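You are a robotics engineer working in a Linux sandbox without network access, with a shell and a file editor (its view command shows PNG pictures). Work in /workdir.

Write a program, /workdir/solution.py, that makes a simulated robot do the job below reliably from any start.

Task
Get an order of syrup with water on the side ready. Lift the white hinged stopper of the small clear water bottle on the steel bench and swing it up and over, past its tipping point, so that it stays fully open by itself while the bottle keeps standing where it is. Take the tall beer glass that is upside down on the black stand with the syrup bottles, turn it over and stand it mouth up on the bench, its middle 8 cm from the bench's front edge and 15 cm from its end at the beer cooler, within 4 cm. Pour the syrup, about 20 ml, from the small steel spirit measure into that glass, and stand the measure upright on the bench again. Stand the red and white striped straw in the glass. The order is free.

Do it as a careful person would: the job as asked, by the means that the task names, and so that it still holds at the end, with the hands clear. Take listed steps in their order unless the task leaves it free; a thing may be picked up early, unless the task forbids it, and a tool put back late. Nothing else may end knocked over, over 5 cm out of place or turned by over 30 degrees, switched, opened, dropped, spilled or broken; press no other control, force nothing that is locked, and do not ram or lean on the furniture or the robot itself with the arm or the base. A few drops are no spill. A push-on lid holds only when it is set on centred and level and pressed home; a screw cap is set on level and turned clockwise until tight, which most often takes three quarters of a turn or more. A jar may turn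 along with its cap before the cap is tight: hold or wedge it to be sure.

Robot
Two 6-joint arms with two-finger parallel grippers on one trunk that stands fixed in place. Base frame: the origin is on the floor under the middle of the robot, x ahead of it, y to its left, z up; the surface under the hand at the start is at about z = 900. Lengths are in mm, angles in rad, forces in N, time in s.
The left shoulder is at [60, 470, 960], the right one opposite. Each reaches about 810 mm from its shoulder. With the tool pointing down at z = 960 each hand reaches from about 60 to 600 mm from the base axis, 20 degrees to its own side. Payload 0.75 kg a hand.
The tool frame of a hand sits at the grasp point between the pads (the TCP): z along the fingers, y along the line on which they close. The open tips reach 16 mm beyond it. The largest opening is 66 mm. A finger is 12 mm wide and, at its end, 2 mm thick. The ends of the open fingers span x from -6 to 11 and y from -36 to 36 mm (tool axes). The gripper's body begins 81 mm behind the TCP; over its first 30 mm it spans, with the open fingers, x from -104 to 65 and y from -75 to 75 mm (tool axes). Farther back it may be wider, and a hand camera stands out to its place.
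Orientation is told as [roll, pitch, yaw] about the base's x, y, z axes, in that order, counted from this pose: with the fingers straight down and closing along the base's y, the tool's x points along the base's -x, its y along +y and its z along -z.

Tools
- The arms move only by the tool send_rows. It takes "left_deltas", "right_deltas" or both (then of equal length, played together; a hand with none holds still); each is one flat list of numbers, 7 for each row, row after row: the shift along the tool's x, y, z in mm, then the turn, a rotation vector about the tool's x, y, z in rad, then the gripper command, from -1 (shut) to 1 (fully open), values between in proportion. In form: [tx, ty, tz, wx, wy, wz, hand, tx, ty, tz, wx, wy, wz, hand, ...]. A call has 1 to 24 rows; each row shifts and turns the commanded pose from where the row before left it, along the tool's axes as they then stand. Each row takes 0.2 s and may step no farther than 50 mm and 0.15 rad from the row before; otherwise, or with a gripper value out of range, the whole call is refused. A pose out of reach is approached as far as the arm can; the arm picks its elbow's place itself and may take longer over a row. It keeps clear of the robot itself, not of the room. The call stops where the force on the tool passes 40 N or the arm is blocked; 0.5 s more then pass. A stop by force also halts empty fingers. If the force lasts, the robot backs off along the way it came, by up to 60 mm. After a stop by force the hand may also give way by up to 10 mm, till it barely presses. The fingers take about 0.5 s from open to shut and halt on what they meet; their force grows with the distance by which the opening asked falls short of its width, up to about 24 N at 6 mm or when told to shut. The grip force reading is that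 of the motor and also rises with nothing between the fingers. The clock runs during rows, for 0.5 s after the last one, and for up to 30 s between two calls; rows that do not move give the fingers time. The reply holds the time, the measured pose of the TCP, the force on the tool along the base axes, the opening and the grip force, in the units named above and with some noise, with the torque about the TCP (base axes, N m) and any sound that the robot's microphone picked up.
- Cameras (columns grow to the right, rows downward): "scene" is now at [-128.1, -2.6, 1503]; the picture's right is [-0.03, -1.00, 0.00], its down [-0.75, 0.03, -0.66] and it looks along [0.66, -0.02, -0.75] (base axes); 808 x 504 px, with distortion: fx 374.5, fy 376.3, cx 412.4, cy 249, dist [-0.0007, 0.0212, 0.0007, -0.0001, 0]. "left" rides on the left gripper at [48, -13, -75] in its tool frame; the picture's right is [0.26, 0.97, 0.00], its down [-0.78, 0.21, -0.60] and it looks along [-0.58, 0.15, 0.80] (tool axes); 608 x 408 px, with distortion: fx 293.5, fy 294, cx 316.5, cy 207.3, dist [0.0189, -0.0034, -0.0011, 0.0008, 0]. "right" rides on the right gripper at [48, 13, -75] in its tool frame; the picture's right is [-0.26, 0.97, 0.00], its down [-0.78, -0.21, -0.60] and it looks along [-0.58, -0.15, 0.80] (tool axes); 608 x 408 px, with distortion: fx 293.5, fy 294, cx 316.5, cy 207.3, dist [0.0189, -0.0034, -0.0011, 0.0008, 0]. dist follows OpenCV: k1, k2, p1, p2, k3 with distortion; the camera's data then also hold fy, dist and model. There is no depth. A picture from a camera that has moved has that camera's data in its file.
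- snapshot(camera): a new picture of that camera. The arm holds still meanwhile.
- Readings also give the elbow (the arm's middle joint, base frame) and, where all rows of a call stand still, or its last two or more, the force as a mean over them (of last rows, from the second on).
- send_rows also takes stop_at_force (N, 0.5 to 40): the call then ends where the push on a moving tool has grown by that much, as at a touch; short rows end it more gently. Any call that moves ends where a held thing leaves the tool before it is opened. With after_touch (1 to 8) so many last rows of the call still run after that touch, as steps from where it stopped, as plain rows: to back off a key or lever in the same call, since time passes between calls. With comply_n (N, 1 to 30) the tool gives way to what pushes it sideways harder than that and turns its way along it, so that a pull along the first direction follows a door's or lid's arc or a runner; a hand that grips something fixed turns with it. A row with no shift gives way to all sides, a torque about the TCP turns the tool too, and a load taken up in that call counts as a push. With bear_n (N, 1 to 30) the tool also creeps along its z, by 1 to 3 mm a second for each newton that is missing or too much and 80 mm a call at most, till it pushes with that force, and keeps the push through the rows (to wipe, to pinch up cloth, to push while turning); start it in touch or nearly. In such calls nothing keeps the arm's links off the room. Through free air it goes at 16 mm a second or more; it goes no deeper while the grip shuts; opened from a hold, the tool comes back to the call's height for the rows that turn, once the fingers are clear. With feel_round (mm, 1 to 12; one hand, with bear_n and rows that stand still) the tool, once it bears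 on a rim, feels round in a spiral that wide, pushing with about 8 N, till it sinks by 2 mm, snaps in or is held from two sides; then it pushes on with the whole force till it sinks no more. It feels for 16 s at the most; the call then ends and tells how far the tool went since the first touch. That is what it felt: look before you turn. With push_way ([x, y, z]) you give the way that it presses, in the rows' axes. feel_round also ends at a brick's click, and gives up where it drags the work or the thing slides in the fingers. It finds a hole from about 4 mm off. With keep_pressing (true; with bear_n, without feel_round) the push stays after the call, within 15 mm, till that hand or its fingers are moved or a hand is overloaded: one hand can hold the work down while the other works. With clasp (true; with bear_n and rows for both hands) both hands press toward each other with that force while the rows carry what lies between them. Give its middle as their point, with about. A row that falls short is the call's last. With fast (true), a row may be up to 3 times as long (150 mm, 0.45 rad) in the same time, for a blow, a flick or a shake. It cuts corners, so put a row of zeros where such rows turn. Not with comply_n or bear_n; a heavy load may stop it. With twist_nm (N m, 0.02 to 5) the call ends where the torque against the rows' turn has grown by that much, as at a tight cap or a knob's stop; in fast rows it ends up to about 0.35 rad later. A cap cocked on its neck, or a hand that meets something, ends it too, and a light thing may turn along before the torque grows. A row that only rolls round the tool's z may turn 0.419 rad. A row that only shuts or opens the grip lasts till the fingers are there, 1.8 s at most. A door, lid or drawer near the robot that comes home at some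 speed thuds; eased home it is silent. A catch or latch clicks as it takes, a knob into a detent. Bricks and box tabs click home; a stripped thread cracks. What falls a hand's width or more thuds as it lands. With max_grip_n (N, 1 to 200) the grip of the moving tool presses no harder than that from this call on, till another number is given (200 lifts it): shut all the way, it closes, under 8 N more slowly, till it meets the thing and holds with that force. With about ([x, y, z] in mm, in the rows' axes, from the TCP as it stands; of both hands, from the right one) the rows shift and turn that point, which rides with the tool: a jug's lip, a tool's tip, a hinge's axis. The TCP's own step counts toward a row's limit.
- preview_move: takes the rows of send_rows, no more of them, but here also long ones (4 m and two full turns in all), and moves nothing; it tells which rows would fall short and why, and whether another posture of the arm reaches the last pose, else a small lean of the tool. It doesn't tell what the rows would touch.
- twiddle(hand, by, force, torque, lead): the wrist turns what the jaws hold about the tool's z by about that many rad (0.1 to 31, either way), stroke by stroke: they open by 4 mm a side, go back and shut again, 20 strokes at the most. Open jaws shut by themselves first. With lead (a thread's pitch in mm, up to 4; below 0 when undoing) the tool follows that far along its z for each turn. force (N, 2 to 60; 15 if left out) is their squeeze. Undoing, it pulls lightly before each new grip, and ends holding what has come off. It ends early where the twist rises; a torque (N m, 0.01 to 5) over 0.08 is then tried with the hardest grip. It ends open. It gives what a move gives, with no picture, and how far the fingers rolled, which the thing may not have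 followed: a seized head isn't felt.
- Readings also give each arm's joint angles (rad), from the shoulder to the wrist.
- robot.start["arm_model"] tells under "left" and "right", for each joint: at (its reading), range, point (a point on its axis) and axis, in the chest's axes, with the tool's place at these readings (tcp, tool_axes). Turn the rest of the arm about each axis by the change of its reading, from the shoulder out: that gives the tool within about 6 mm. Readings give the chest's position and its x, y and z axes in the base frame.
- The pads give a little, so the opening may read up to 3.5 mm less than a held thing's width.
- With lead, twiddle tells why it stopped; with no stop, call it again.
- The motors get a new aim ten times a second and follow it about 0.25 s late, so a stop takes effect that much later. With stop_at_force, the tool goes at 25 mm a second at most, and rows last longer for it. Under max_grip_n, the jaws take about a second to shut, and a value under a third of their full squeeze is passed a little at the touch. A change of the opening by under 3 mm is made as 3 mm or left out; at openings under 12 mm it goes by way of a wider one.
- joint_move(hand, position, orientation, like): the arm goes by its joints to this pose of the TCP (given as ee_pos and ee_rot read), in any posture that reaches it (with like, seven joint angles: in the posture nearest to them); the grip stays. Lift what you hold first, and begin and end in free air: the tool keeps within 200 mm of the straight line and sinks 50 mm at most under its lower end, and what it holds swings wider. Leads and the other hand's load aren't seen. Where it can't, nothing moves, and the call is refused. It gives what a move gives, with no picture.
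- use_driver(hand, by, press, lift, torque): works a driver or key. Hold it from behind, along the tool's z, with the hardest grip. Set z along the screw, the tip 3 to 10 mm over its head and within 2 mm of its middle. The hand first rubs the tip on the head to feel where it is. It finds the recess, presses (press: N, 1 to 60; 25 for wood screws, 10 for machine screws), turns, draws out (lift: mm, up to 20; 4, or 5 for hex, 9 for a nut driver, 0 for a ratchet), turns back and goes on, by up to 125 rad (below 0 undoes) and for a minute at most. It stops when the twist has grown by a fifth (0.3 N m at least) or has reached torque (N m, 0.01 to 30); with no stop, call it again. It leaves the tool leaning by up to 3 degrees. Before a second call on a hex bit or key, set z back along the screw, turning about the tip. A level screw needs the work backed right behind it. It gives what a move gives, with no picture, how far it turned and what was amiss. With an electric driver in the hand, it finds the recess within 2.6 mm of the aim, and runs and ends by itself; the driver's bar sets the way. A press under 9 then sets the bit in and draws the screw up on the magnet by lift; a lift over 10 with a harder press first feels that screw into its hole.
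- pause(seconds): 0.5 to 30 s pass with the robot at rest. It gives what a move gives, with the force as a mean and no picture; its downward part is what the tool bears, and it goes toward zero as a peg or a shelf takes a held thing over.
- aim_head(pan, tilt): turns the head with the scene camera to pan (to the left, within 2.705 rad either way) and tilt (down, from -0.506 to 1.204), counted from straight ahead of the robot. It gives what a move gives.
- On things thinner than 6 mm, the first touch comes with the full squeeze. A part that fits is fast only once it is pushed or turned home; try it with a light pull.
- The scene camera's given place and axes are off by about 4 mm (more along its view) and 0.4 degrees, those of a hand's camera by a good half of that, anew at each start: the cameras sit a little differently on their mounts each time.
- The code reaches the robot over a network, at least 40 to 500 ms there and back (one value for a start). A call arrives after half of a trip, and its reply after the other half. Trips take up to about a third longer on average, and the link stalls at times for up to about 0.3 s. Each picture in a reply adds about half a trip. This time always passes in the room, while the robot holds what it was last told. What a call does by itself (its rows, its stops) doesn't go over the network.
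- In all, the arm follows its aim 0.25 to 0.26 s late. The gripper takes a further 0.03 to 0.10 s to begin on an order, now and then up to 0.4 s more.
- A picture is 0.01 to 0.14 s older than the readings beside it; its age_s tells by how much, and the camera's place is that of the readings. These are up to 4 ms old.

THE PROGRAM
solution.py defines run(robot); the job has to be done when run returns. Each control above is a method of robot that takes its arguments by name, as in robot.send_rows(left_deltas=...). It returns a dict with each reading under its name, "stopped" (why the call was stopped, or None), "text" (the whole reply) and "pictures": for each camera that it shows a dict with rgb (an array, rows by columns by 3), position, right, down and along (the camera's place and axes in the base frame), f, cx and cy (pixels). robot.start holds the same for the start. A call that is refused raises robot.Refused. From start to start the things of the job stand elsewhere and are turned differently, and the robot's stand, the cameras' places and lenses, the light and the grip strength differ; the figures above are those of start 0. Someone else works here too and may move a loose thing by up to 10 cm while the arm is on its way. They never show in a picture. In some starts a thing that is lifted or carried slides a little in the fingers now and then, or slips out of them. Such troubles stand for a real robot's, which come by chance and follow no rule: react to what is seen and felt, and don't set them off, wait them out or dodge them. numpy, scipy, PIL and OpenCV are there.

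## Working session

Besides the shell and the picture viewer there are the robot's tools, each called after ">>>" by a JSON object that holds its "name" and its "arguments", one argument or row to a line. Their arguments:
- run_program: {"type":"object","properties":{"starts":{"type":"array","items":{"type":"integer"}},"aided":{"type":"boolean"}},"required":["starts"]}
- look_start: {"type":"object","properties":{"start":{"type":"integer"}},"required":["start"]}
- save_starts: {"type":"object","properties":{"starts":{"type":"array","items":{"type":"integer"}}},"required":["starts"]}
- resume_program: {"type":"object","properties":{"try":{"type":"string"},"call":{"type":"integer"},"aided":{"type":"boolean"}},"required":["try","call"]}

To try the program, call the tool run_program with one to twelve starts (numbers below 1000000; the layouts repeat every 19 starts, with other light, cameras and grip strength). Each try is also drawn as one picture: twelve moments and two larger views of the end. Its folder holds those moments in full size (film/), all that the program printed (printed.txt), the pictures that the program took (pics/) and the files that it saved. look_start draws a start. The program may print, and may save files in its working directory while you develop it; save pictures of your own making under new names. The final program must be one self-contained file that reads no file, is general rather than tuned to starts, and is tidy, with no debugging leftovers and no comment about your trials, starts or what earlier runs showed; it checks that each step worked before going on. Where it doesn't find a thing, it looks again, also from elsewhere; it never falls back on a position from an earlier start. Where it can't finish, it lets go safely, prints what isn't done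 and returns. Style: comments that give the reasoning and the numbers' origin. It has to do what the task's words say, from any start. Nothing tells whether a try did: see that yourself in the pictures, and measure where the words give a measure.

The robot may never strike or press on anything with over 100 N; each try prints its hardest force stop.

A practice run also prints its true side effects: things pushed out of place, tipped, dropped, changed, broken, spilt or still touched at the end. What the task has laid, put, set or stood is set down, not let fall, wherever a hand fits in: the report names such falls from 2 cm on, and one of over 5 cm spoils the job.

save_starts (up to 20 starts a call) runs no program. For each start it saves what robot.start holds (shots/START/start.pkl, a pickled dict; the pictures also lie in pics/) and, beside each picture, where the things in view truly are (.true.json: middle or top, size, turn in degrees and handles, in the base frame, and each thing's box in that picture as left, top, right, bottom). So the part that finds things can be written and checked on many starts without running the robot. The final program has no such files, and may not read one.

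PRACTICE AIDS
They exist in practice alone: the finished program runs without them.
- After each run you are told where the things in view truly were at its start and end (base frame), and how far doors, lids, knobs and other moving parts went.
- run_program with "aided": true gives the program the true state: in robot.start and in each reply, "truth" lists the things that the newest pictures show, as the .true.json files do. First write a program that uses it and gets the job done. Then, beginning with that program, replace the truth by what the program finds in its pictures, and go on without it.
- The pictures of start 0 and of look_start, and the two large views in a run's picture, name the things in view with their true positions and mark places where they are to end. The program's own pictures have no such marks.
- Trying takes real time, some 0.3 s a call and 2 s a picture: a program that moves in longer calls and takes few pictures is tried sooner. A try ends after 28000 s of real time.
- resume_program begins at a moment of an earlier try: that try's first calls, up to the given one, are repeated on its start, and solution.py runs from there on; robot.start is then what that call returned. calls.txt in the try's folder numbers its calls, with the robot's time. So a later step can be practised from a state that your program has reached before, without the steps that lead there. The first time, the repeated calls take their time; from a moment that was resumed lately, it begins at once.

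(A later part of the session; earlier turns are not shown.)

```bash
cd /workdir/dev; cat parts/g_stopper.py parts/h_glass.py parts/k_run.py; cat ../runs/028_start174/calls.txt | head -70
```

```text
# --- The stopper ---------------------------------------------------------------------------

FULLY_OPEN = 125.0  # degrees; there it rests against the neck


def pushing_pose(job, angle, slant):
    """The shut right fingers lie across the back of the dome, which is at this opening angle.

    They come along the hinge from the right, or slanted from the front where the reach is short.
    The TCP is 19 behind the dome's axis (13 for the dome, 6 for the finger) and at its height,
    and the tips reach 10 past its middle.
    """
    frame, tool = swung(job.swing, angle), aim(yaw_of(job.swing) - 90 - slant, 0, 180)
    return job.hinge + frame @ (51 * UP - 19 * job.swing - 6 * tool[:, 2]), frame @ tool


def holding_pose(job, slant):
    """The left fingers hold the neck 22 under the hinge, clear of the stopper's first 70 degrees."""
    tool = aim(yaw_of(job.swing) + 90 + slant, 5)
    return job.hinge - 22 * UP - 3 * tool[:, 2], tool


def open_stopper(job):
    """The wire's snap takes 5 N, which would tip the bottle, so the left hand holds it till then."""
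    left, right, room = job.left, job.right, job.room
    first, shut = job.opening - 25, job.opening < 45
    options = []
    for slant in (0, 10, 20, 30):
        poses = [pushing_pose(job, angle, slant) for angle in np.linspace(first, FULLY_OPEN + 10, 9)]
        merit, path = room.rate(right, [back(poses[0], 70)] + poses + [back(poses[-1], 70)], 0, BOTTLE + ("other arm",))
        if path:  # a nearly straight elbow trails and sags more
            options.append((merit - slant / 5 - 30 * max(0.0, 0.8 - np.min(path, 0)[2]), slant, path[0]))
    slant, pusher = pick_best(options, 0, "push the stopper")
    if shut:
        options = []
        for hold_slant in (25, 15, 35, 5, 45):
            hold = holding_pose(job, hold_slant)
            merit, path = room.rate(left, [back(hold, 80), hold], FULL_GAP, BOTTLE + ("other arm",))
            options.append((merit - abs(hold_slant - 25) / 5, hold_slant, path))
        hold_slant, path = pick_best(options, 0, "hold the bottle")
        room.travel(left, path[0])
    room.travel(right, pusher)
    job.check_bottle(job.look("scene", "right"))
    if shut:
        left.go(*back(holding_pose(job, hold_slant), 50))
        job.check_bottle(job.look("scene", "right"))
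        left.go(*holding_pose(job, hold_slant), speed=40)
        if not 38 < left.set_gap(0, 15, 5) < 52:  # the neck is 45 thick there
            raise Trouble(f"the fingers shut to {left.gap} mm, so not on the bottle's neck")
    right.set_gap(0)
    right.go(*back(pushing_pose(job, first, slant), 40))
    right.line(*pushing_pose(job, first, slant), 40)
    angle = first + 15
    right.line(*pushing_pose(job, angle, slant), 25)
    if shut:
        right.sweep([pushing_pose(job, a, slant) for a in angle + (55 - angle) * ease(24)], learn=0)
        left.release()
        left.line(*back(holding_pose(job, hold_slant), 80), 50)
        angle = 55
    right.sweep([pushing_pose(job, a, slant) for a in angle + (FULLY_OPEN + 4 - angle) * ease(24)], learn=0)
    clear = pushing_pose(job, FULLY_OPEN - 13, slant)
    right.line(*clear, 25)
    right.line(*back(clear, 80), 60)
    right.release()
    job.opening = FULLY_OPEN


# --- The glass -----------------------------------------------------------------------------

GLASS_GOAL = np.array([80.0, -150.0, 0.0])  # from the bench's corner: the task's 8 and 15 cm
GLASS_AT_EDGE = [(x, y, 0) for x in (50, 35) for y in (-150, -90, -210)]
FLIP = np.array([-10.0, -30.0, 205.0])  # where there is room to turn it over, above the measure's height


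def take_from_stand(job):
    """Takes the glass with the camera underneath, so that this is on top once the glass is turned."""
    arm, room = job.left, job.room
    for yaw, down in ((50, 35), (35, 50), (65, 25)):
        tool = aim(yaw, down)
        with suppress(Trouble):
            job.reach(arm, job.corner + [278, 161, 120] - 110 * tool[:, 2], tool)  # the free part of the stand
        foot, score = GLASS.find(job.look("left"), job.stand_places(), -UP)
        print('   first look', foot - job.glass, round(score, 2))  #D
        if score >= 0.38:  # from so near, it scores about 0.55
            break
    else:
        raise Trouble("the glass doesn't show on the stand")
    job.glass = foot
    job.mark()
    options = []
    for yaw in range(10, 66, 5):
        grasp = GLASS.grasp(foot, -UP, aim(yaw, -4))  # 4 degrees up suit the wrist once it is turned
        merit, path = room.rate(arm, [back(grasp, 90), grasp, raised(grasp, 25), raised(back(grasp, 110), 65)],
                                GLASS.opening, ("glass",))
        options.append((merit, grasp[1], path))
    tool, path = pick_best(options, -2, "take the glass")
    print('   glass yaw', yaw_of(tool[:, 2]))  #D
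    room.travel(arm, path[0])
    job.glass_taken = True
    pick_up(job, arm, GLASS, foot, -UP, tool)
    arm.line(*raised(back(arm.pose(), 110), 40), 100)
    # The wrist keeps its bend on the way out; the half turn is then a roll in free air.
    path = room.rate(arm, [(job.corner + FLIP, aim(10, 0))], arm.gap, near=arm.joints)[1]
    if path:
        room.travel(arm, path[0])
    job.reach(arm, job.corner + FLIP, aim(10, 0, 180))


def take_from_bench(job):
    arm, options = job.left, []
    for yaw in range(-75, 31, 15):
        grasp = GLASS.grasp(job.glass, UP, aim(yaw, 4, 180))
        merit, path = job.room.rate(arm, [back(grasp, 90), grasp, raised(grasp, 30)], GLASS.opening, ("glass",))
        options.append((merit - abs(yaw) / 30, grasp[1], path))
    tool, path = pick_best(options, 0, "take the glass")
    job.room.travel(arm, path[0])
    pick_up(job, arm, GLASS, job.glass, UP, tool)


def put_glass(job, places):
    """If it has slid in the fingers, it may first have to stand at the edge, which the hand can overhang."""
    job.glass = put_down(job, job.left, [*places, *job.corner + GLASS_AT_EDGE], range(-60, 46, 15))
    job.glass_up = True
    job.mark()


def stand_glass(job):
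    if not job.poured and "measure" not in job.unseen:
        make_room(job)
    if job.glass_up:
        take_from_bench(job)
    else:
        take_from_stand(job)
    # If the straw or the measure is in the way, part of the 4 cm that are allowed is used.
    put_glass(job, [job.corner + GLASS_GOAL + reach * heading(yaw)
                    for reach in (0, 15, 28) for yaw in (range(0, 360, 45) if reach else [0])])


# --- The whole order -----------------------------------------------------------------------

TRIES = 5  # for each step; things that are moved or slide can cost two or three


def put_back(job, arm):
    """Takes the held thing back the way it came, higher by as much as it has slid down."""
    if arm.thing is not STRAW:
        job.regard(arm)
    tcp, tool = arm.pose(arm.trail[0])
    higher = max(0.0, (arm.origin - tcp - tool @ arm.foot)[2])
    for joints in arm.trail[:0:-1]:
        if np.linalg.norm(arm.pose(joints)[0] - tcp) > 15:
            over = arm.solve(*raised(arm.pose(joints), higher), joints)
            arm.swing(joints if over is None else over)
    arm.touch_down(tcp + higher * UP, tool, 20)


def let_go(job, arm):
    """Puts down what the hand holds, and draws the hand out from among the things."""
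    with suppress(Trouble):
        if arm.thing is MEASURE:
            put_measure(job)
        elif arm.thing is GLASS and arm.held()[1][2] > 0.5:
            put_glass(job, [])
    if arm.thing:
        put_back(job, arm)
    if arm.gap > 1.5:  # shut fingers may lie against the stopper, and are opened only once they are out
        arm.release(min(arm.gap + 30, FULL_GAP))
    if job.room.clearance(arm, [arm.joints], arm.gap) < 25:
        with suppress(Trouble):
            arm.line(*back(arm.pose(), 70), 50)
    arm.release()


def to_do(job):
    """What isn't so yet, each with the step that can bring it about as things stand, if there is one."""
    stopper, measure, straw = (name not in job.unseen for name in ("stopper", "measure", "straw"))
    # 32 of the 40 allowed leave 8 for errors in the corner and the glass.
    placed = job.glass_up and np.linalg.norm(job.glass - job.corner - GLASS_GOAL) < 32
    opened = stopper and job.opening >= FULLY_OPEN - 7  # its angle shows to about 3 degrees
    goals = [("the bottle's stopper is fully open", opened, stopper and open_stopper),
             ("the glass stands mouth up in its place", placed, stand_glass),
             ("the syrup is in the glass", job.poured and job.syrup_in,
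              job.glass_up and measure and not job.straw_in and pour_syrup),
             ("the measure stands upright on the bench", measure, None),
             ("the straw stands in the glass", job.straw_in, job.glass_up and straw and stand_straw)]
    return [(goal, step) for goal, met, step in goals if not met]


def run(robot):
    """Looks, does the first thing that is still to be done, and looks again.

    So each step is checked before the next, and what someone has moved meanwhile is put right.
    """
    robot = _Log(robot)  #D
    job = Job(robot)
    tries = Counter()
    try:
        job.survey()
        while True:
            robot.tag = 'inspect'  #D
            job.inspect()
            _save(job)  #D
            steps = [step for _, step in to_do(job) if step and tries[step] < TRIES]
            if not steps:
                break
            tries[steps[0]] += 1
            robot.tag = steps[0].__name__; print('STEP', robot.tag, robot.last['time_s'])  #D
            try:
                steps[0](job)
            except (Trouble, robot.Refused) as trouble:
                print(f"Breaking off {steps[0].__name__}: {trouble}.")
                for arm in job.arms.values():
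                    let_go(job, arm)
            job.mark()
    except (Trouble, robot.Refused) as trouble:
        print(f"Giving up: {trouble}.")
    missing = [goal for goal, _ in to_do(job)]
    print("Not done: " + "; ".join(missing) + "." if missing else "The order is ready.")
1 1.2 s aim_head
2 1.2 s snapshot
3 2.5 s joint_move
4 5.9 s send_rows
5 6.0 s snapshot
6 12.4 s send_rows
7 12.5 s snapshot
8 17.7 s send_rows
9 17.8 s snapshot
10 24.2 s send_rows
11 24.3 s snapshot
12 29.3 s send_rows
13 29.4 s snapshot
14 35.5 s send_rows
15 38.2 s send_rows
16 38.3 s snapshot
17 40.1 s joint_move
18 45.5 s send_rows
19 49.3 s send_rows
20 49.3 s snapshot
21 55.8 s send_rows
22 58.4 s send_rows
23 58.4 s snapshot
24 63.3 s send_rows
25 63.3 s snapshot
26 68.2 s send_rows
27 68.2 s snapshot
28 74.7 s send_rows
29 75.7 s send_rows
30 75.7 s snapshot
31 86.2 s send_rows
32 88.4 s send_rows
33 91.8 s send_rows
34 91.8 s snapshot
35 91.9 s snapshot
36 92.0 s snapshot
37 99.6 s send_rows
38 100.3 s send_rows
39 105.7 s send_rows
40 109.9 s send_rows
41 109.9 s snapshot
42 110.0 s snapshot
43 111.3 s send_rows
44 112.3 s send_rows
45 113.2 s send_rows
46 114.2 s send_rows
47 114.2 s snapshot
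48 114.3 s snapshot
49 117.0 s send_rows
50 118.0 s send_rows
51 119.0 s send_rows
52 121.1 s send_rows
53 122.3 s send_rows
54 123.4 s send_rows
55 124.4 s send_rows
56 126.5 s send_rows
57 127.9 s send_rows
58 133.3 s send_rows
59 134.8 s send_rows
60 137.8 s send_rows
61 143.2 s send_rows
62 144.9 s send_rows
63 147.5 s send_rows
64 149.5 s send_rows
65 155.0 s send_rows
66 155.7 s send_rows
67 160.7 s send_rows
68 160.8 s snapshot
69 160.9 s snapshot
70 161.0 s snapshot
```

```bash
cd /workdir/dev; cat parts/b_arm.py
```

```text
# --- The arm -------------------------------------------------------------------------------

REAL_JOINTS = [0, 1, 3, 4, 5, 6]  # the third of the seven readings is a dummy
# From commanded against read joint angles: friction makes a joint trail by PLAY on either side
# of where gravity leaves it (SAG). Each is a fixed part and a part per metre of the hand's lever.
PLAY = np.array([[3.0, 2.0, 8.0, 3.0, 4.0, 4.0], [0, 37, 0, 0, 0, 0]]) / 1000
SAG = np.array([[0.0, -6.0, 6.0, 0.0, 0.0, 0.0], [0, 57, 0, 52, 27, 0]]) / 1000
# The hand's shape in tool axes, from the task's figures and from pictures of one hand taken by
# the other. A finger is a V frame, given as sections (z, x from, x to, inner y, outer y).
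FINGER = [(16, -4, 10, 0, 3), (0, -10, 15, 1, 8), (-20, -19, 23, 2, 14),
          (-40, -27, 30, 3, 21), (-60, -30, 31, 3, 24)]
HAND_BLOCKS = [((-31, 31), (-75, 75), (-97, -66)),       # rail
               ((31, 65), (-28, 28), (-92, -64)),        # camera
               ((-110, -62), (-23, 23), (-138, -92)),    # bracket opposite the camera
               ((-62, 26), (-22, 22), (-138, -100))]     # motor


def block_points(block):
    """Points no more than 22 mm apart on the faces of a box."""
    sides = [np.linspace(a, b, int(np.ceil((b - a) / 22)) + 1) for a, b in block]
    points = np.stack(np.meshgrid(*sides), -1).reshape(-1, 3)
    return points[np.isin(points, np.ravel(block)).any(1)]


def finger_points(gap, side):
    return np.array([[x, side * (gap / 2 + y), z] for z, *s in FINGER for x in s[:2] for y in s[2:]], float)


HAND_POINTS = np.vstack([block_points(block) for block in HAND_BLOCKS])
NO_LOAD = np.zeros((0, 4))


def levers(tcp, tool, points, axes):
    """The lever in metres about each joint of the hand's weight, which lies 100 behind the TCP."""
    return cross(tcp - 100 * tool[:, 2] - points, axes)[:, 2] / 1000


class Arm:
    """One arm. Its joints and poses are the true ones: the readings, corrected by errors.

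    errors holds the six joints' offsets, the foot's shift (x, y, z) and lean (about x, y), and
    how far the second to fifth joint flex for each metre of the hand's lever.
    """

    def __init__(self, robot, side):
        self.robot, self.side = robot, side
        model, chest = robot.start["arm_model"][side], np.array(robot.start["chest position"])
        self.model_at, self.limits, points, axes = (
            np.array(model[key], float)[REAL_JOINTS] for key in ("at", "range", "point", "axis"))
        self.model_points, self.model_axes = points + chest, unit(axes)
        self.model_tcp, self.model_tool = model["tcp"] + chest, squared(np.array(model["tool_axes"]).T)
        view = View(side, robot.start["pictures"][side])
        self.mount_place = self.model_tool.T @ (view.place - self.model_tcp)
        self.mount_axes = self.model_tool.T @ view.axes
        self.errors = np.zeros(15)
        self.way, self.bias = np.zeros(6), np.zeros((2, 6))  # each joint's last direction; see follow
        self.command, self.grip = self.model_at.copy(), 1.0
        self.thing = self.foot = self.axis = None  # what is held, with its foot and axis in tool axes
        self.load = NO_LOAD  # balls (centre in tool axes, radius) that outline it
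        self.origin, self.trail = None, []  # where its foot was taken from, and the joints passed since
        self.read(robot.start)
        self.ideal = copy.copy(self)  # the arm as its controller takes it to be

    def read(self, reply):
        self.reading = np.array(reply[self.side + "_joint angles"], float)[REAL_JOINTS]
        self.gap = reply[self.side + "_finger_gap"]

    def _check_grip(self):
        if self.thing and self.gap < self.thing.gaps[0]:
            name, self.thing, self.load = self.thing.name, None, NO_LOAD
            raise Trouble(f"the {name} has slipped out of the fingers")

    @property
    def offset(self):
        return self.errors[:6]

    @property
    def joints(self):
        return self.reading + self.offset

    def chain(self, joints, errors=None):
        """The TCP, the tool's axes, and each joint's point and axis."""
        rotation, shift, points, axes = np.eye(3), np.zeros(3), np.empty((6, 3)), np.empty((6, 3))
        for i, angle in enumerate(joints - self.model_at):
            points[i], axes[i] = rotation @ self.model_points[i] + shift, rotation @ self.model_axes[i]
            rotation = rotation @ turn(self.model_axes[i] * angle)
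            shift = points[i] - rotation @ self.model_points[i]
        errors = self.errors if errors is None else errors
        tcp, tool = rotation @ self.model_tcp + shift, rotation @ self.model_tool
        spins = axes * (np.r_[0, errors[11:], 0] * levers(tcp, tool, points, axes))[:, None]
        spins[0] = errors[9], errors[10], 0
        return tcp + errors[6:9] + cross(spins, tcp - points).sum(0), turn(spins.sum(0)) @ tool, points, axes

    def pose(self, joints=None):
        return self.chain(self.joints if joints is None else joints)[:2]

    def solve(self, place, tool, near):
        """The joints for a pose, in the posture of near; None if it is out of reach."""
        joints = np.array(near, float)
        for _ in range(30):
            tcp, now, points, axes = self.chain(joints)
            error = np.r_[(place - tcp) / 300, turn_of(tool @ now.T)]  # 300 mm count as 1 rad
            if np.abs(error).max() < 1e-4:
                return joints
            jacobian = np.r_[cross(axes, tcp - points).T / 300, axes.T]
            step = jacobian.T @ np.linalg.solve(jacobian @ jacobian.T + 1e-5 * np.eye(6), error)
            joints += step * min(1.0, 0.6 / np.abs(step).max())
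        return None

    def slack(self, joints):
        """How near any joint comes to the end of its range."""
        motor = np.asarray(joints) - self.offset
        return np.minimum(motor - self.limits[:, 0], self.limits[:, 1] - motor).min()

    def postures(self, place, tool):
        """The joints for a pose with the elbow up, for either bend of the wrist."""
        wrist = place - 200 * tool[:, 2] - self.model_points[1]  # the wrist is 200 behind the TCP
        if np.linalg.norm(wrist) > 595:  # upper arm 306 and forearm 300, not quite straight
            return []
        waist = np.arctan2(wrist[1], wrist[0]) * self.model_axes[0, 2]
        joints = self.solve(place, tool, [waist, 0.0, 1.6, 0.5, 0.8, 0.0])
        if joints is None or joints[2] < 0.1:
            return []
        both = [(j + np.pi) % (2 * np.pi) - np.pi
                for j in (joints, joints * [1, 1, 1, 1, -1, 1] + [0, 0, 0, np.pi, 0, np.pi])]
        both = [self.solve(place, tool, j) for j in both]
        return [j for j in both if j is not None and self.slack(j) > 0.04]

    def track(self, poses, near):
        """The joints along poses; None where one is out of reach, or wrist or elbow would straighten."""
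        path = []
        for place, tool in poses:
            joints = self.solve(place, tool, near)
            if joints is None or self.slack(joints) < 0.01 or joints[4] * np.sign(near[4]) < 0.12 or joints[2] < 0.35:
                return None
            path.append(joints)
            near = joints
        return path

    def balls(self, joints, gap, load=None, fingers=True):
        """Points with radii that outline the arm, its hand and its load."""
        tcp, tool, points, _ = self.chain(joints)
        hand = np.vstack([HAND_POINTS] + [finger_points(gap, side) for side in (-1, 1) if fingers])
        local = np.vstack([np.c_[hand, np.zeros(len(hand))], [[0, 0, -150, 36], [0, 0, -190, 40]],
                           self.load if load is None else load])
        shoulder, elbow, wrist = points[1], points[2], points[4]
        share = np.linspace(0, 1, 9)[:, None]
        links = np.vstack([np.c_[wrist + (elbow - wrist) * share, [40] * 4 + [30] * 5],
                           np.c_[elbow + (shoulder - elbow) * share[:6], [38] * 6]])
        return np.vstack([np.c_[tcp + local[:, :3] @ tool.T, local[:, 3]], links])

    def hull(self):
        """A few large balls that cover the arm as it stands."""
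        tcp, tool = self.pose()
        hand = np.array([(0, 0, -15, 30 + self.gap / 4), (0, -45, -78, 46), (0, 45, -78, 46), (45, 0, -78, 34),
                         (-85, 0, -115, 40), (-20, 0, -120, 48)])
        return np.vstack([np.c_[tcp + hand[:, :3] @ tool.T, hand[:, 3]], self.balls(self.joints, 0)[-15:]])

    def _rows(self, commands):
        """Rows that lead the command through these motor angles, each within 50 mm and 0.15 rad."""
        rows, (place, tool) = [], self.ideal.pose(self.command)
        for command in commands:
            goal, goal_tool = self.ideal.pose(command)
            spin = turn_of(tool.T @ goal_tool)
            count = int(span((place, tool), (goal, goal_tool), 48, 0.145)) + 1
            shift = (goal - place) / count
            for _ in range(count):
                rows.append([*(tool.T @ shift), *(spin / count), self.grip])
                tool = tool @ turn(spin / count)
            place, tool, self.command = goal, goal_tool, command
        return np.array(rows)

    def _command_for(self, joints):
        """The motor angles to ask for, so that the arm comes to rest at these joints."""
        factors = np.array([np.ones(6), levers(*self.chain(joints))])
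        sag, play = (SAG * factors).sum(0), (PLAY * np.abs(factors)).sum(0)
        bias = (self.bias[0] * (1 - self.way) + self.bias[1] * (1 + self.way)) / 2
        return joints - self.offset - sag - bias + play * self.way

    def _send(self, rows, **options):
        for first in range(0, len(rows), 24):
            reply = self.robot.send_rows(
                **{self.side + "_deltas": rows[first:first + 24].ravel().tolist()}, **options)
            self.read(reply)
            if reply["stopped"] or self.thing and self.gap < self.thing.gaps[0]:
                self.command = self.reading
                self.jump(self.joints)
                raise Trouble(f"the {self.side} arm was stopped: {reply['stopped']}")

    def jump(self, joints):
        """A move by the joints. Rows are relative; this also tells where the command now stands."""
        self.way = np.zeros(6)
        command = self._command_for(joints)
        place, tool = self.ideal.pose(command)
        with warnings.catch_warnings():
            warnings.simplefilter("ignore")  # a level hand has no unique angles; any will do
            angles = Rotation.from_matrix(tool @ FINGERS_DOWN).as_euler("xyz")
        reply = self.robot.joint_move(hand=self.side, position=place.tolist(), orientation=angles.tolist(),
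                                      like=np.insert(command, 2, 0.0).tolist())
        self.read(reply)
        self.command = command
        self.trail.append(joints)
        self._check_grip()
        if reply["stopped"] or np.abs(self.joints - joints).max() > 0.5:
            self.command = self.reading
            raise Trouble(f"the {self.side} arm didn't reach its posture: {reply['stopped']}")

    def follow(self, path, learn=1.0):
        """Plays joint vectors, one a row, with friction and sag fed forward.

        What a joint still lacks at the end is learnt as a bias for its direction, and half of
        it for the other. Nothing must be learnt where the hand may bear on something.
        """
        commands, before, start = [], self.joints, self.reading
        for joints in path:
            self.way = np.clip(self.way + (joints - before) / 0.002, -1, 1)  # friction turns round in 0.004 rad
            commands.append(self._command_for(joints))
            before = joints
        self._send(self._rows(commands))
        self.trail += path[5:-1:6] + path[-1:]
        lack = np.clip(self.joints - path[-1], -0.03, 0.03)
        lack *= learn * ((np.abs(self.reading - start) > 0.004) | (np.abs(lack) > 0.0025))
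        self.bias += lack * (0.75 + 0.25 * np.array([-self.way, self.way]))

    def line(self, place, tool=None, speed=100.0, spin=0.5, learn=1.0):
        """Goes straight to a pose, easing in and out; speeds are peaks, per second."""
        start = self.pose()
        self.sweep(eased(start, (place, start[1] if tool is None else tool), speed, spin), learn)

    def sweep(self, poses, learn=1.0):
        """Passes through poses that lie 0.2 s apart."""
        path = self.track(poses, self.joints)
        if path is None:
            raise Trouble(f"the {self.side} arm has no way to {np.round(poses[-1][0])}")
        self.follow(path, learn)

    def go(self, place, tool=None, speed=100.0, spin=0.5, within=1.5):
        """A straight move, then small ones until the hand is within so many mm."""
        tool = self.pose()[1] if tool is None else tool
        for _ in range(5):
            self.line(place, tool, speed, spin)
            tcp, now = self.pose()
            if np.linalg.norm(tcp - place) < within and np.linalg.norm(turn_of(now.T @ tool)) < 0.01 * within:
                return
            speed, spin = min(speed, 30.0), min(spin, 0.2)

    def touch_down(self, place, tool, beyond):
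        """Lowers the hand to where it should bear on the bench, and on; tells whether it met something."""
        self.go(place + 14 * UP, tool, 50)
        self.line(place + 7 * UP, tool, 20)  # learns how the joints trail on the way down
        for depth in np.arange(0.0, beyond + 4, 4):
            self.line(place - depth * UP, tool, 15, learn=0)
            lag = self.pose()[0][2] - place[2] + depth
            print('   touch', depth, round(lag, 2), self.pose()[0] - place, self.robot.last[self.side + '_force'])  #D
            if lag > 3.5:  # in free air it is under 2
                self.line(place + (lag - depth - 1) * UP, tool, 15, learn=0)
                return True
        return False

    def swing(self, goal):
        """Goes straight in joint space, with steps that keep the tool near the limits for a row."""
        start = self.joints
        count = int(np.max(np.abs(goal - start) / [0.07, 0.07, 0.09, 0.12, 0.1, 0.14]) * 1.5) + 2
        path = [start + (goal - start) * share for share in ease(count)]
        if min(abs(joints[4]) for joints in [start] + path) > 0.25:
            return self.follow(path, 0.4)  # at speed, much of what is lacking is chance
        # With the wrist nearly straight, tool poses don't tell the posture: go by the joints,
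        # in short legs so that the way stays the one that was checked.
        legs = int(np.max(np.abs(goal - start) / [0.6, 0.6, 0.6, 1.3, 0.9, 1.8])) + 1
        for leg in range(1, legs + 1):
            joints = start + (goal - start) * leg / legs
            if abs(joints[4]) < 0.12:
                joints[4] = np.copysign(0.12, goal[4])
            self.jump(joints)

    def set_gap(self, gap, force=200.0, wait=1):
        """Opens or shuts the fingers; returns the opening that they came to."""
        self.grip = float(np.clip(2 * gap / FULL_GAP - 1, -1, 1))
        self._send(np.array([[0.0] * 6 + [self.grip]] * wait), max_grip_n=force)
        return self.gap

    def hold(self, thing, foot, axis):
        """Notes how a thing lies in the hand, from its foot and axis in the room.

        The flat pads centre it between them and turn it into their plane.
        """
        tcp, tool = self.pose()
        self.thing, self.foot, self.axis = thing, tool.T @ (foot - tcp) * [1, 0, 1], unit(tool.T @ axis * [1, 0, 1])
        self.load = thing.load(self.foot, self.axis)

    def held(self):
        """The held thing's foot and axis in the room."""
        tcp, tool = self.pose()
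        return tcp + tool @ self.foot, tool @ self.axis

    def take(self, thing, foot, axis, force=200.0):
        """Shuts the fingers, which takes up to a second, and checks that the thing is between them."""
        if not thing.gaps[0] <= self.set_gap(0, force, 5) <= thing.gaps[1]:
            raise Trouble(f"the fingers shut to {self.gap} mm, so not on the {thing.name}")
        self.hold(thing, foot, axis)
        self.origin, self.trail = foot, [self.joints]

    def release(self, gap=FULL_GAP):
        self.thing, self.load = None, NO_LOAD
        self.set_gap(gap, wait=4)


def ease(count):
    share = np.arange(1, count + 1) / count
    return share * share * (3 - 2 * share)


def between(start, goal, shares):
    spin = turn_of(goal[1] @ start[1].T)
    return [(start[0] + (goal[0] - start[0]) * share, turn(spin * share) @ start[1]) for share in shares]


def span(start, goal, shift, spin):
    """How many steps of at most this shift and spin lie between two poses."""
    return max(np.linalg.norm(goal[0] - start[0]) / shift, np.linalg.norm(turn_of(goal[1] @ start[1].T)) / spin)


def eased(start, goal, speed, spin):
    """Poses 0.2 s apart from start to goal. The easing peaks at 1.5 times the mean speed."""
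    seconds = 1.5 * span(start, goal, speed, spin)
    return between(start, goal, ease(max(2, int(np.ceil(seconds / 0.2)))))
```

>>> {"name": "save_starts", "arguments": {
  "starts": [174]
}}

```text
shots/174: start.pkl, pics/000_scene.true.json, pics/000_right.true.json, pics/000_left.true.json
```

```bash
cd /workdir; ls runs/028_start174 runs/028_start174/pics; cat runs/028_start174/pics/002_scene.json; cat runs/028_start174/pics/005_left.json; cat dev/geo.py | head -60; cat dev/parts/d_round.py
```

```text
runs/028_start174:
calls.txt
film
film.png
pics
printed.txt
solution.py

runs/028_start174/pics:
000_left.json
000_left.png
000_right.json
000_right.png
000_scene.json
000_scene.png
002_scene.json
002_scene.png
005_left.json
005_left.png
008_left.json
008_left.png
011_left.json
011_left.png
014_left.json
014_left.png
017_left.json
017_left.png
021_left.json
021_left.png
026_right.json
026_right.png
030_right.json
030_right.png
033_right.json
033_right.png
035_right.json
035_right.png
039_right.json
039_right.png
045_scene.json
045_scene.png
046_left.json
046_left.png
047_right.json
047_right.png
054_scene.json
054_scene.png
055_right.json
055_right.png
060_scene.json
060_scene.png
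061_right.json
061_right.png
086_scene.json
086_scene.png
087_left.json
087_left.png
088_right.json
088_right.png
092_left.json
092_left.png
100_scene.json
100_scene.png
101_left.json
101_left.png
102_right.json
102_right.png
105_left.json
105_left.png
114_scene.json
114_scene.png
115_left.json
115_left.png
116_right.json
116_right.png
119_left.json
119_left.png
127_scene.json
127_scene.png
128_left.json
128_left.png
129_right.json
129_right.png
132_left.json
132_left.png
140_scene.json
140_scene.png
141_left.json
141_left.png
142_right.json
142_right.png
145_left.json
145_left.png
153_scene.json
153_scene.png
154_left.json
154_left.png
155_right.json
155_right.png
{"position": [-125.9, 8.1, 1507.0], "right": [0.0998, -0.995, 0.0], "down": [-0.7132, -0.0716, -0.6973], "along": [0.6938, 0.0696, -0.7168], "f": 343.0, "cx": 412.4, "cy": 249.0, "fy": 344.7, "dist": [-0.0007, 0.0212, 0.0007, -0.0001, 0], "model": "radial", "age_s": 0.046}{"position": [170.1, 344.5, 1156.5], "right": [-0.2174, 0.6063, -0.7649], "down": [0.5995, 0.7013, 0.3856], "along": [0.7702, -0.3748, -0.5161], "f": 293.5, "cx": 316.5, "cy": 207.3, "fy": 294.0, "dist": [0.0189, -0.0034, -0.0011, 0.0008, 0], "model": "radial", "age_s": 0.028}import numpy as np, cv2, pickle, json
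from PIL import Image
def cam_R(p):
    R=np.array([p['right'],p['down'],p['along']],float).T
    u,s,vt=np.linalg.svd(R); return u@vt
def K(p): return np.array([[p['f'],0,p['cx']],[0,p.get('fy',p['f']),p['cy']],[0,0,1.]])
def proj(p,X):
    X=np.atleast_2d(np.asarray(X,float)); c=(X-np.asarray(p['position']))@cam_R(p)
    uv,_=cv2.projectPoints(c,np.zeros(3),np.zeros(3),K(p),np.asarray(p['dist'],float)); return uv[:,0]
def ray(p,uv):
    n=cv2.undistortPoints(np.asarray(uv,float).reshape(-1,1,2),K(p),np.asarray(p['dist'],float))[:,0]
    d=np.c_[n,np.ones(len(n))]@cam_R(p).T; return d/np.linalg.norm(d,axis=1)[:,None]
def onz(p,uv,z):
    d=ray(p,uv); o=np.asarray(p['position']); return o+d*((z-o[2])/d[:,2])[:,None]
def onx(p,uv,x):
    d=ray(p,uv); o=np.asarray(p['position']); return o+d*((x-o[0])/d[:,0])[:,None]
def ony(p,uv,y):
    d=ray(p,uv); o=np.asarray(p['position']); return o+d*((y-o[1])/d[:,1])[:,None]
def start(i): return pickle.load(open(f'/workdir/shots/{i}/start.pkl','rb'))
def truth(i):
    T={}
    for c in ('scene','left','right'):
        for t in json.load(open(f'/workdir/shots/{i}/pics/000_{c}.true.json'))['things']: T.setdefault(t['name'],t)
    return T
def loadpic(path):
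    p=json.load(open(path.replace('.png','.json'))); p['rgb']=np.array(Image.open(path).convert('RGB')); return p
def crop(rgb,box,s,out,gamma=1.0,grid=0):
    x0,y0,x1,y1=box
    im=cv2.resize(rgb[y0:y1,x0:x1],None,fx=s,fy=s,interpolation=cv2.INTER_CUBIC)
    im=(255*(im/255.)**gamma).astype(np.uint8)
    if grid:
        for x in range((x0//grid+1)*grid,x1,grid):
            X=int((x-x0+.5)*s); cv2.line(im,(X,0),(X,8),(255,255,0),1); cv2.putText(im,str(x),(X-10,20),0,.4,(255,255,0),1)
        for y in range((y0//grid+1)*grid,y1,grid):
            Y=int((y-y0+.5)*s); cv2.line(im,(0,Y),(8,Y),(255,255,0),1); cv2.putText(im,str(y),(10,Y+4),0,.4,(255,255,0),1)
    if out: Image.fromarray(im).save(out)
    return im


def edge_field(view, blur):
    """For each pixel, cosine and sine of twice its edge's direction, times the edge's clarity.

    Glass and steel look lighter or darker than what is behind them, so only the direction counts.
    """
    if blur not in view.fields:
        gy, gx = np.gradient(cv2.GaussianBlur(view.grey, (0, 0), 0.8))
        power = gx * gx + gy * gy
        # The median is the picture's grain; an edge of a few times that counts nearly in full.
        power += 4 * np.median(power[view.free > 0]) + 1e-5
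        field = cv2.GaussianBlur(np.dstack([gx * gx - gy * gy, 2 * gx * gy]) / power[..., None], (0, 0), blur)
        view.fields[blur] = np.dstack([field * view.free[..., None], view.free]).astype(np.float32)
    return view.fields[blur]


def edge_support(view, points, tangents, blur):
    """How well edges run along the tangents at these points (-1 to 1), and whether they are in view."""
    uv = view.pixels(points)
    du, dv = np.moveaxis(view.pixels(points + tangents) - uv, -1, 0)
    uv = uv.astype(np.float32)
    cosine, sine, seen = np.moveaxis(cv2.remap(edge_field(view, blur), uv[..., 0], uv[..., 1], cv2.INTER_LINEAR), -1, 0)
    return (cosine * (dv * dv - du * du) - sine * 2 * du * dv) / (du * du + dv * dv + 1e-9), seen


def best_place(score, places):
    """Of places 3 mm apart on a level, the best by score(places, rough), refined to 0.4 mm."""
    rough, found = score(places, True), []
    for _ in range(4):
        best = places[rough.argmax()]
        rough[np.linalg.norm(places - best, axis=1) < 9] = -1
        for cell in (1.5, 0.4):
            near = best + level_grid(-3 * cell, 3.1 * cell, -3 * cell, 3.1 * cell, cell, 0.0).reshape(-1, 3)
            fine = score(near, False)
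            best = near[fine.argmax()]
        found.append((best, fine.max()))
    return max(found, key=lambda pair: pair[1])


def climb(score, start, steps):
    """The values near start with the highest score, and that score."""
    simplex = np.vstack([start, start + np.diag(steps)])
    fit = minimize(lambda values: -score(values), start, method="Nelder-Mead",
                   options={"initial_simplex": simplex, "xatol": 0.05, "fatol": 1e-3})
    return fit.x, -fit.fun


class Round:
    """A round thing: its profile and the rings that show on it, both as (height, radius).

    Fine rings show only from close by. The fingers come with an opening, and take it at the
    height grip, with that point of its axis at seat in tool axes; they then stop within gaps.
    """

    def __init__(self, name, profile, opening, grip, seat, gaps, rings=(), fine_rings=()):
        self.name, self.opening, self.grip, self.seat, self.gaps = name, opening, grip, np.array(seat), gaps
        self.rings, self.fine_rings = rings, fine_rings
        self.heights, self.radii = np.array(profile, float).T
        self.height = self.heights[-1]

    def radius(self, height):
        return np.interp(height, self.heights, self.radii)

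    def grasp(self, foot, axis, tool):
        return foot + self.grip * axis - tool @ self.seat, tool

    def outline(self, feet, axis, eye, step, close):
        """Points and tangents of the outline for each of the feet, and which of them can be seen."""
        sight = eye - feet
        rise = sight @ axis
        toward = sight - rise[:, None] * axis
        distance = np.linalg.norm(toward, axis=1)[:, None]
        toward = toward / distance
        aside = cross(axis, toward)

        def outward(angles):
            return np.cos(angles)[..., None] * toward[:, None] + np.sin(angles)[..., None] * aside[:, None]

        h = np.arange(self.heights[0] + step / 2, self.height, step)
        r, slope = self.radius(h), (self.radius(h + 1) - self.radius(h - 1)) / 2
        cosine = (r + slope * (rise[:, None] - h)) / distance  # where the line of sight grazes the wall
        parts = []
        for side in (-1, 1):
            out = outward(side * np.arccos(np.clip(cosine, -1, 1)))
            parts.append((h[:, None] * axis + r[:, None] * out, axis + slope[:, None] * out, np.abs(cosine) < 0.9))
        for height, radius in self.rings + self.fine_rings * close:
            # From close by, reflections streak the walls lengthwise, so the rings count for more.
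            count = int((220 if close else 5 * radius) / step)
            angles = np.linspace(-np.pi, np.pi, count, endpoint=False) + 0 * distance
            out = outward(angles)
            whole = rise > height if height else rise < 0  # from behind, only its near half shows
            whole &= (height, radius) in self.rings
            parts.append((height * axis + radius * out, cross(axis, out), whole[:, None] | (np.abs(angles) < 1.6)))
        points, tangents, shown = (np.concatenate(part, 1) for part in zip(*parts))
        return feet[:, None] + points, tangents, shown

    def scores(self, views, feet, axis, blur, step=3.0, close=False):
        """The mean edge support of the outline over the views, for each of the feet."""
        total, count = np.zeros(len(feet)), np.zeros(len(feet))
        for view in views:
            for first in range(0, len(feet), 4000):
                some = slice(first, first + 4000)
                points, tangents, shown = self.outline(feet[some], axis, view.place, step, close)
                support, seen = edge_support(view, points, tangents, blur)
                total[some] += (support * shown).sum(1) / shown.sum(1)
                count[some] += (seen * shown).sum(1) / shown.sum(1)
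        return total / np.maximum(count, 0.6 * min(len(views), 4))  # a glimpse of a part isn't a sighting

    def find(self, views, feet, axis=UP):
        return best_place(lambda some, rough: self.scores(views, some, axis, *((1.2, 7.0) if rough else (0.7,))), feet)

    def refine(self, view, foot, axis):
        """The foot within 10 of this one, in all three directions, that fits a close picture best.

        A hand's camera sits fast on the hand, so this is true to the fingers in any posture. Its
        height is known to some 3 mm, and a larger change of that has to be earned.
        """
        known_z = foot[2]
        sight = unit(foot + self.height / 2 * axis - view.place)
        aside = unit(cross(sight, axis))
        frame = np.array([1.5 * sight, aside, cross(sight, aside)])  # depth shows least
        for blur, cell, count in ((2.0, 1.25, 17), (1.0, 0.5, 7)):
            feet = foot + (np.indices((count,) * 3).reshape(3, -1).T - count // 2) * cell @ frame
            scores = self.scores([view], feet, axis, blur, close=True) - 0.001 * (feet[:, 2] - known_z) ** 2
            foot = feet[scores.argmax()]
        return foot, scores.max()

    def spot(self, view, foot, axis):
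        """The foot in a close picture: near this one, unless a place within 110 fits clearly better."""
        feet = around(foot, 110)
        rough, fits = self.scores([view], feet, axis, 2.5, 5.0, close=True), [self.refine(view, foot, axis)]
        for _ in range(3):
            rough[np.linalg.norm(feet - fits[-1][0], axis=1) < 15] = -1
            fits.append(self.refine(view, feet[rough.argmax()], axis))
        print('      spot', self.name, [(np.round(f - foot).tolist(), round(float(s), 2)) for f, s in fits])  #D
        return max(fits, key=lambda fit: fit[1] + 0.03 * (fit is fits[0]))[0]

    def in_hand(self, view, foot, axis, tool):
        """Its foot and axis near these, from a picture by the hand that holds it.

        Between flat pads it can shift along the tool's x and z and turn about its y. Small shifts
        and turns together look much alike, so each of the first 30 mm or degrees has to earn 0.003.
        """
        def placed(shifts, angle):
            now = turn(np.radians(angle) * tool[:, 1]) @ axis
            return foot + self.grip * (axis - now) + shifts @ tool.T, now

        def merits(shifts, angle, blur):
            return (self.scores([view], *placed(shifts, angle), blur, close=True)
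                    - 0.003 * np.minimum(np.linalg.norm(shifts, axis=1) + abs(angle), 30))

        grid = np.array([(x, 0, z) for x in np.arange(-self.grip, self.grip, 1.2) for z in range(-14, 15, 2)])
        rough = [(found.max(), *grid[found.argmax()], angle)
                 for angle in np.arange(-39, 40, 3.0) for found in [merits(grid, angle, 2.0)]]
        fits = [climb(lambda v: merits(v[None, :3], v[3], 1.0)[0] - 0.02 * v[1] ** 2, start[1:], [0.5, 0.5, 1.5, 2])
                for start in sorted(rough)[-5:]]
        best = max(fits, key=lambda fit: fit[1])[0]
        print('      in hand', self.name, best, round(max(f[1] for f in fits), 2), round(merits(np.zeros((1, 3)), 0, 1.0)[0], 2))  #D
        return placed(best[:3], best[3])

    def load(self, foot, axis):
        """Points on the thing, as balls, from its foot and axis in tool axes."""
        heights = np.linspace(0, self.height, int(self.height / 20) + 1)
        out = unit(cross(axis, EY))
        return np.array([[*(foot + h * axis + self.radius(h) * (turn(axis * angle) @ out)), 0]
                         for h in heights for angle in np.arange(8) * np.pi / 4])


# Sizes are measured in close pictures. The glass is held where it is slim and straight, near its
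# centre of mass, with little to spare on the way in, because the cooler is right beside it. Its
# rings are the foot, the floor and the mouth. The measure is held by its waist. The straw's foot
# is its far end; it is held 20 from the other, and will stand out of the glass by 50.
GLASS_FLOOR = 12.0
GLASS = Round("glass", [(0, 25.3), (15, 24.3), (35, 23.3), (55, 23.7), (73, 25.3), (88, 26.8), (105, 28.4),
                        (120, 29.5), (140, 29), (158, 27.5)], opening=60.0, grip=64.0, seat=(0, 0, 4), gaps=(41, 55),
              rings=((0, 24), (GLASS_FLOOR, 22.6), (158, 27.5)))
MEASURE = Round("measure", [(0, 18.8), (36.5, 8.6), (88, 21.5)], opening=54.0, grip=36.5, seat=(2.5, 0, -1),
                gaps=(14, 34), rings=((0, 18.8), (88, 21.4)), fine_rings=((36.2, 8.7), (85.2, 20.7)))
STRAW = Round("straw", [(0, 3), (197, 3)], opening=30.0, grip=177.0, seat=(3, 0, 13), gaps=(2, 8))
```

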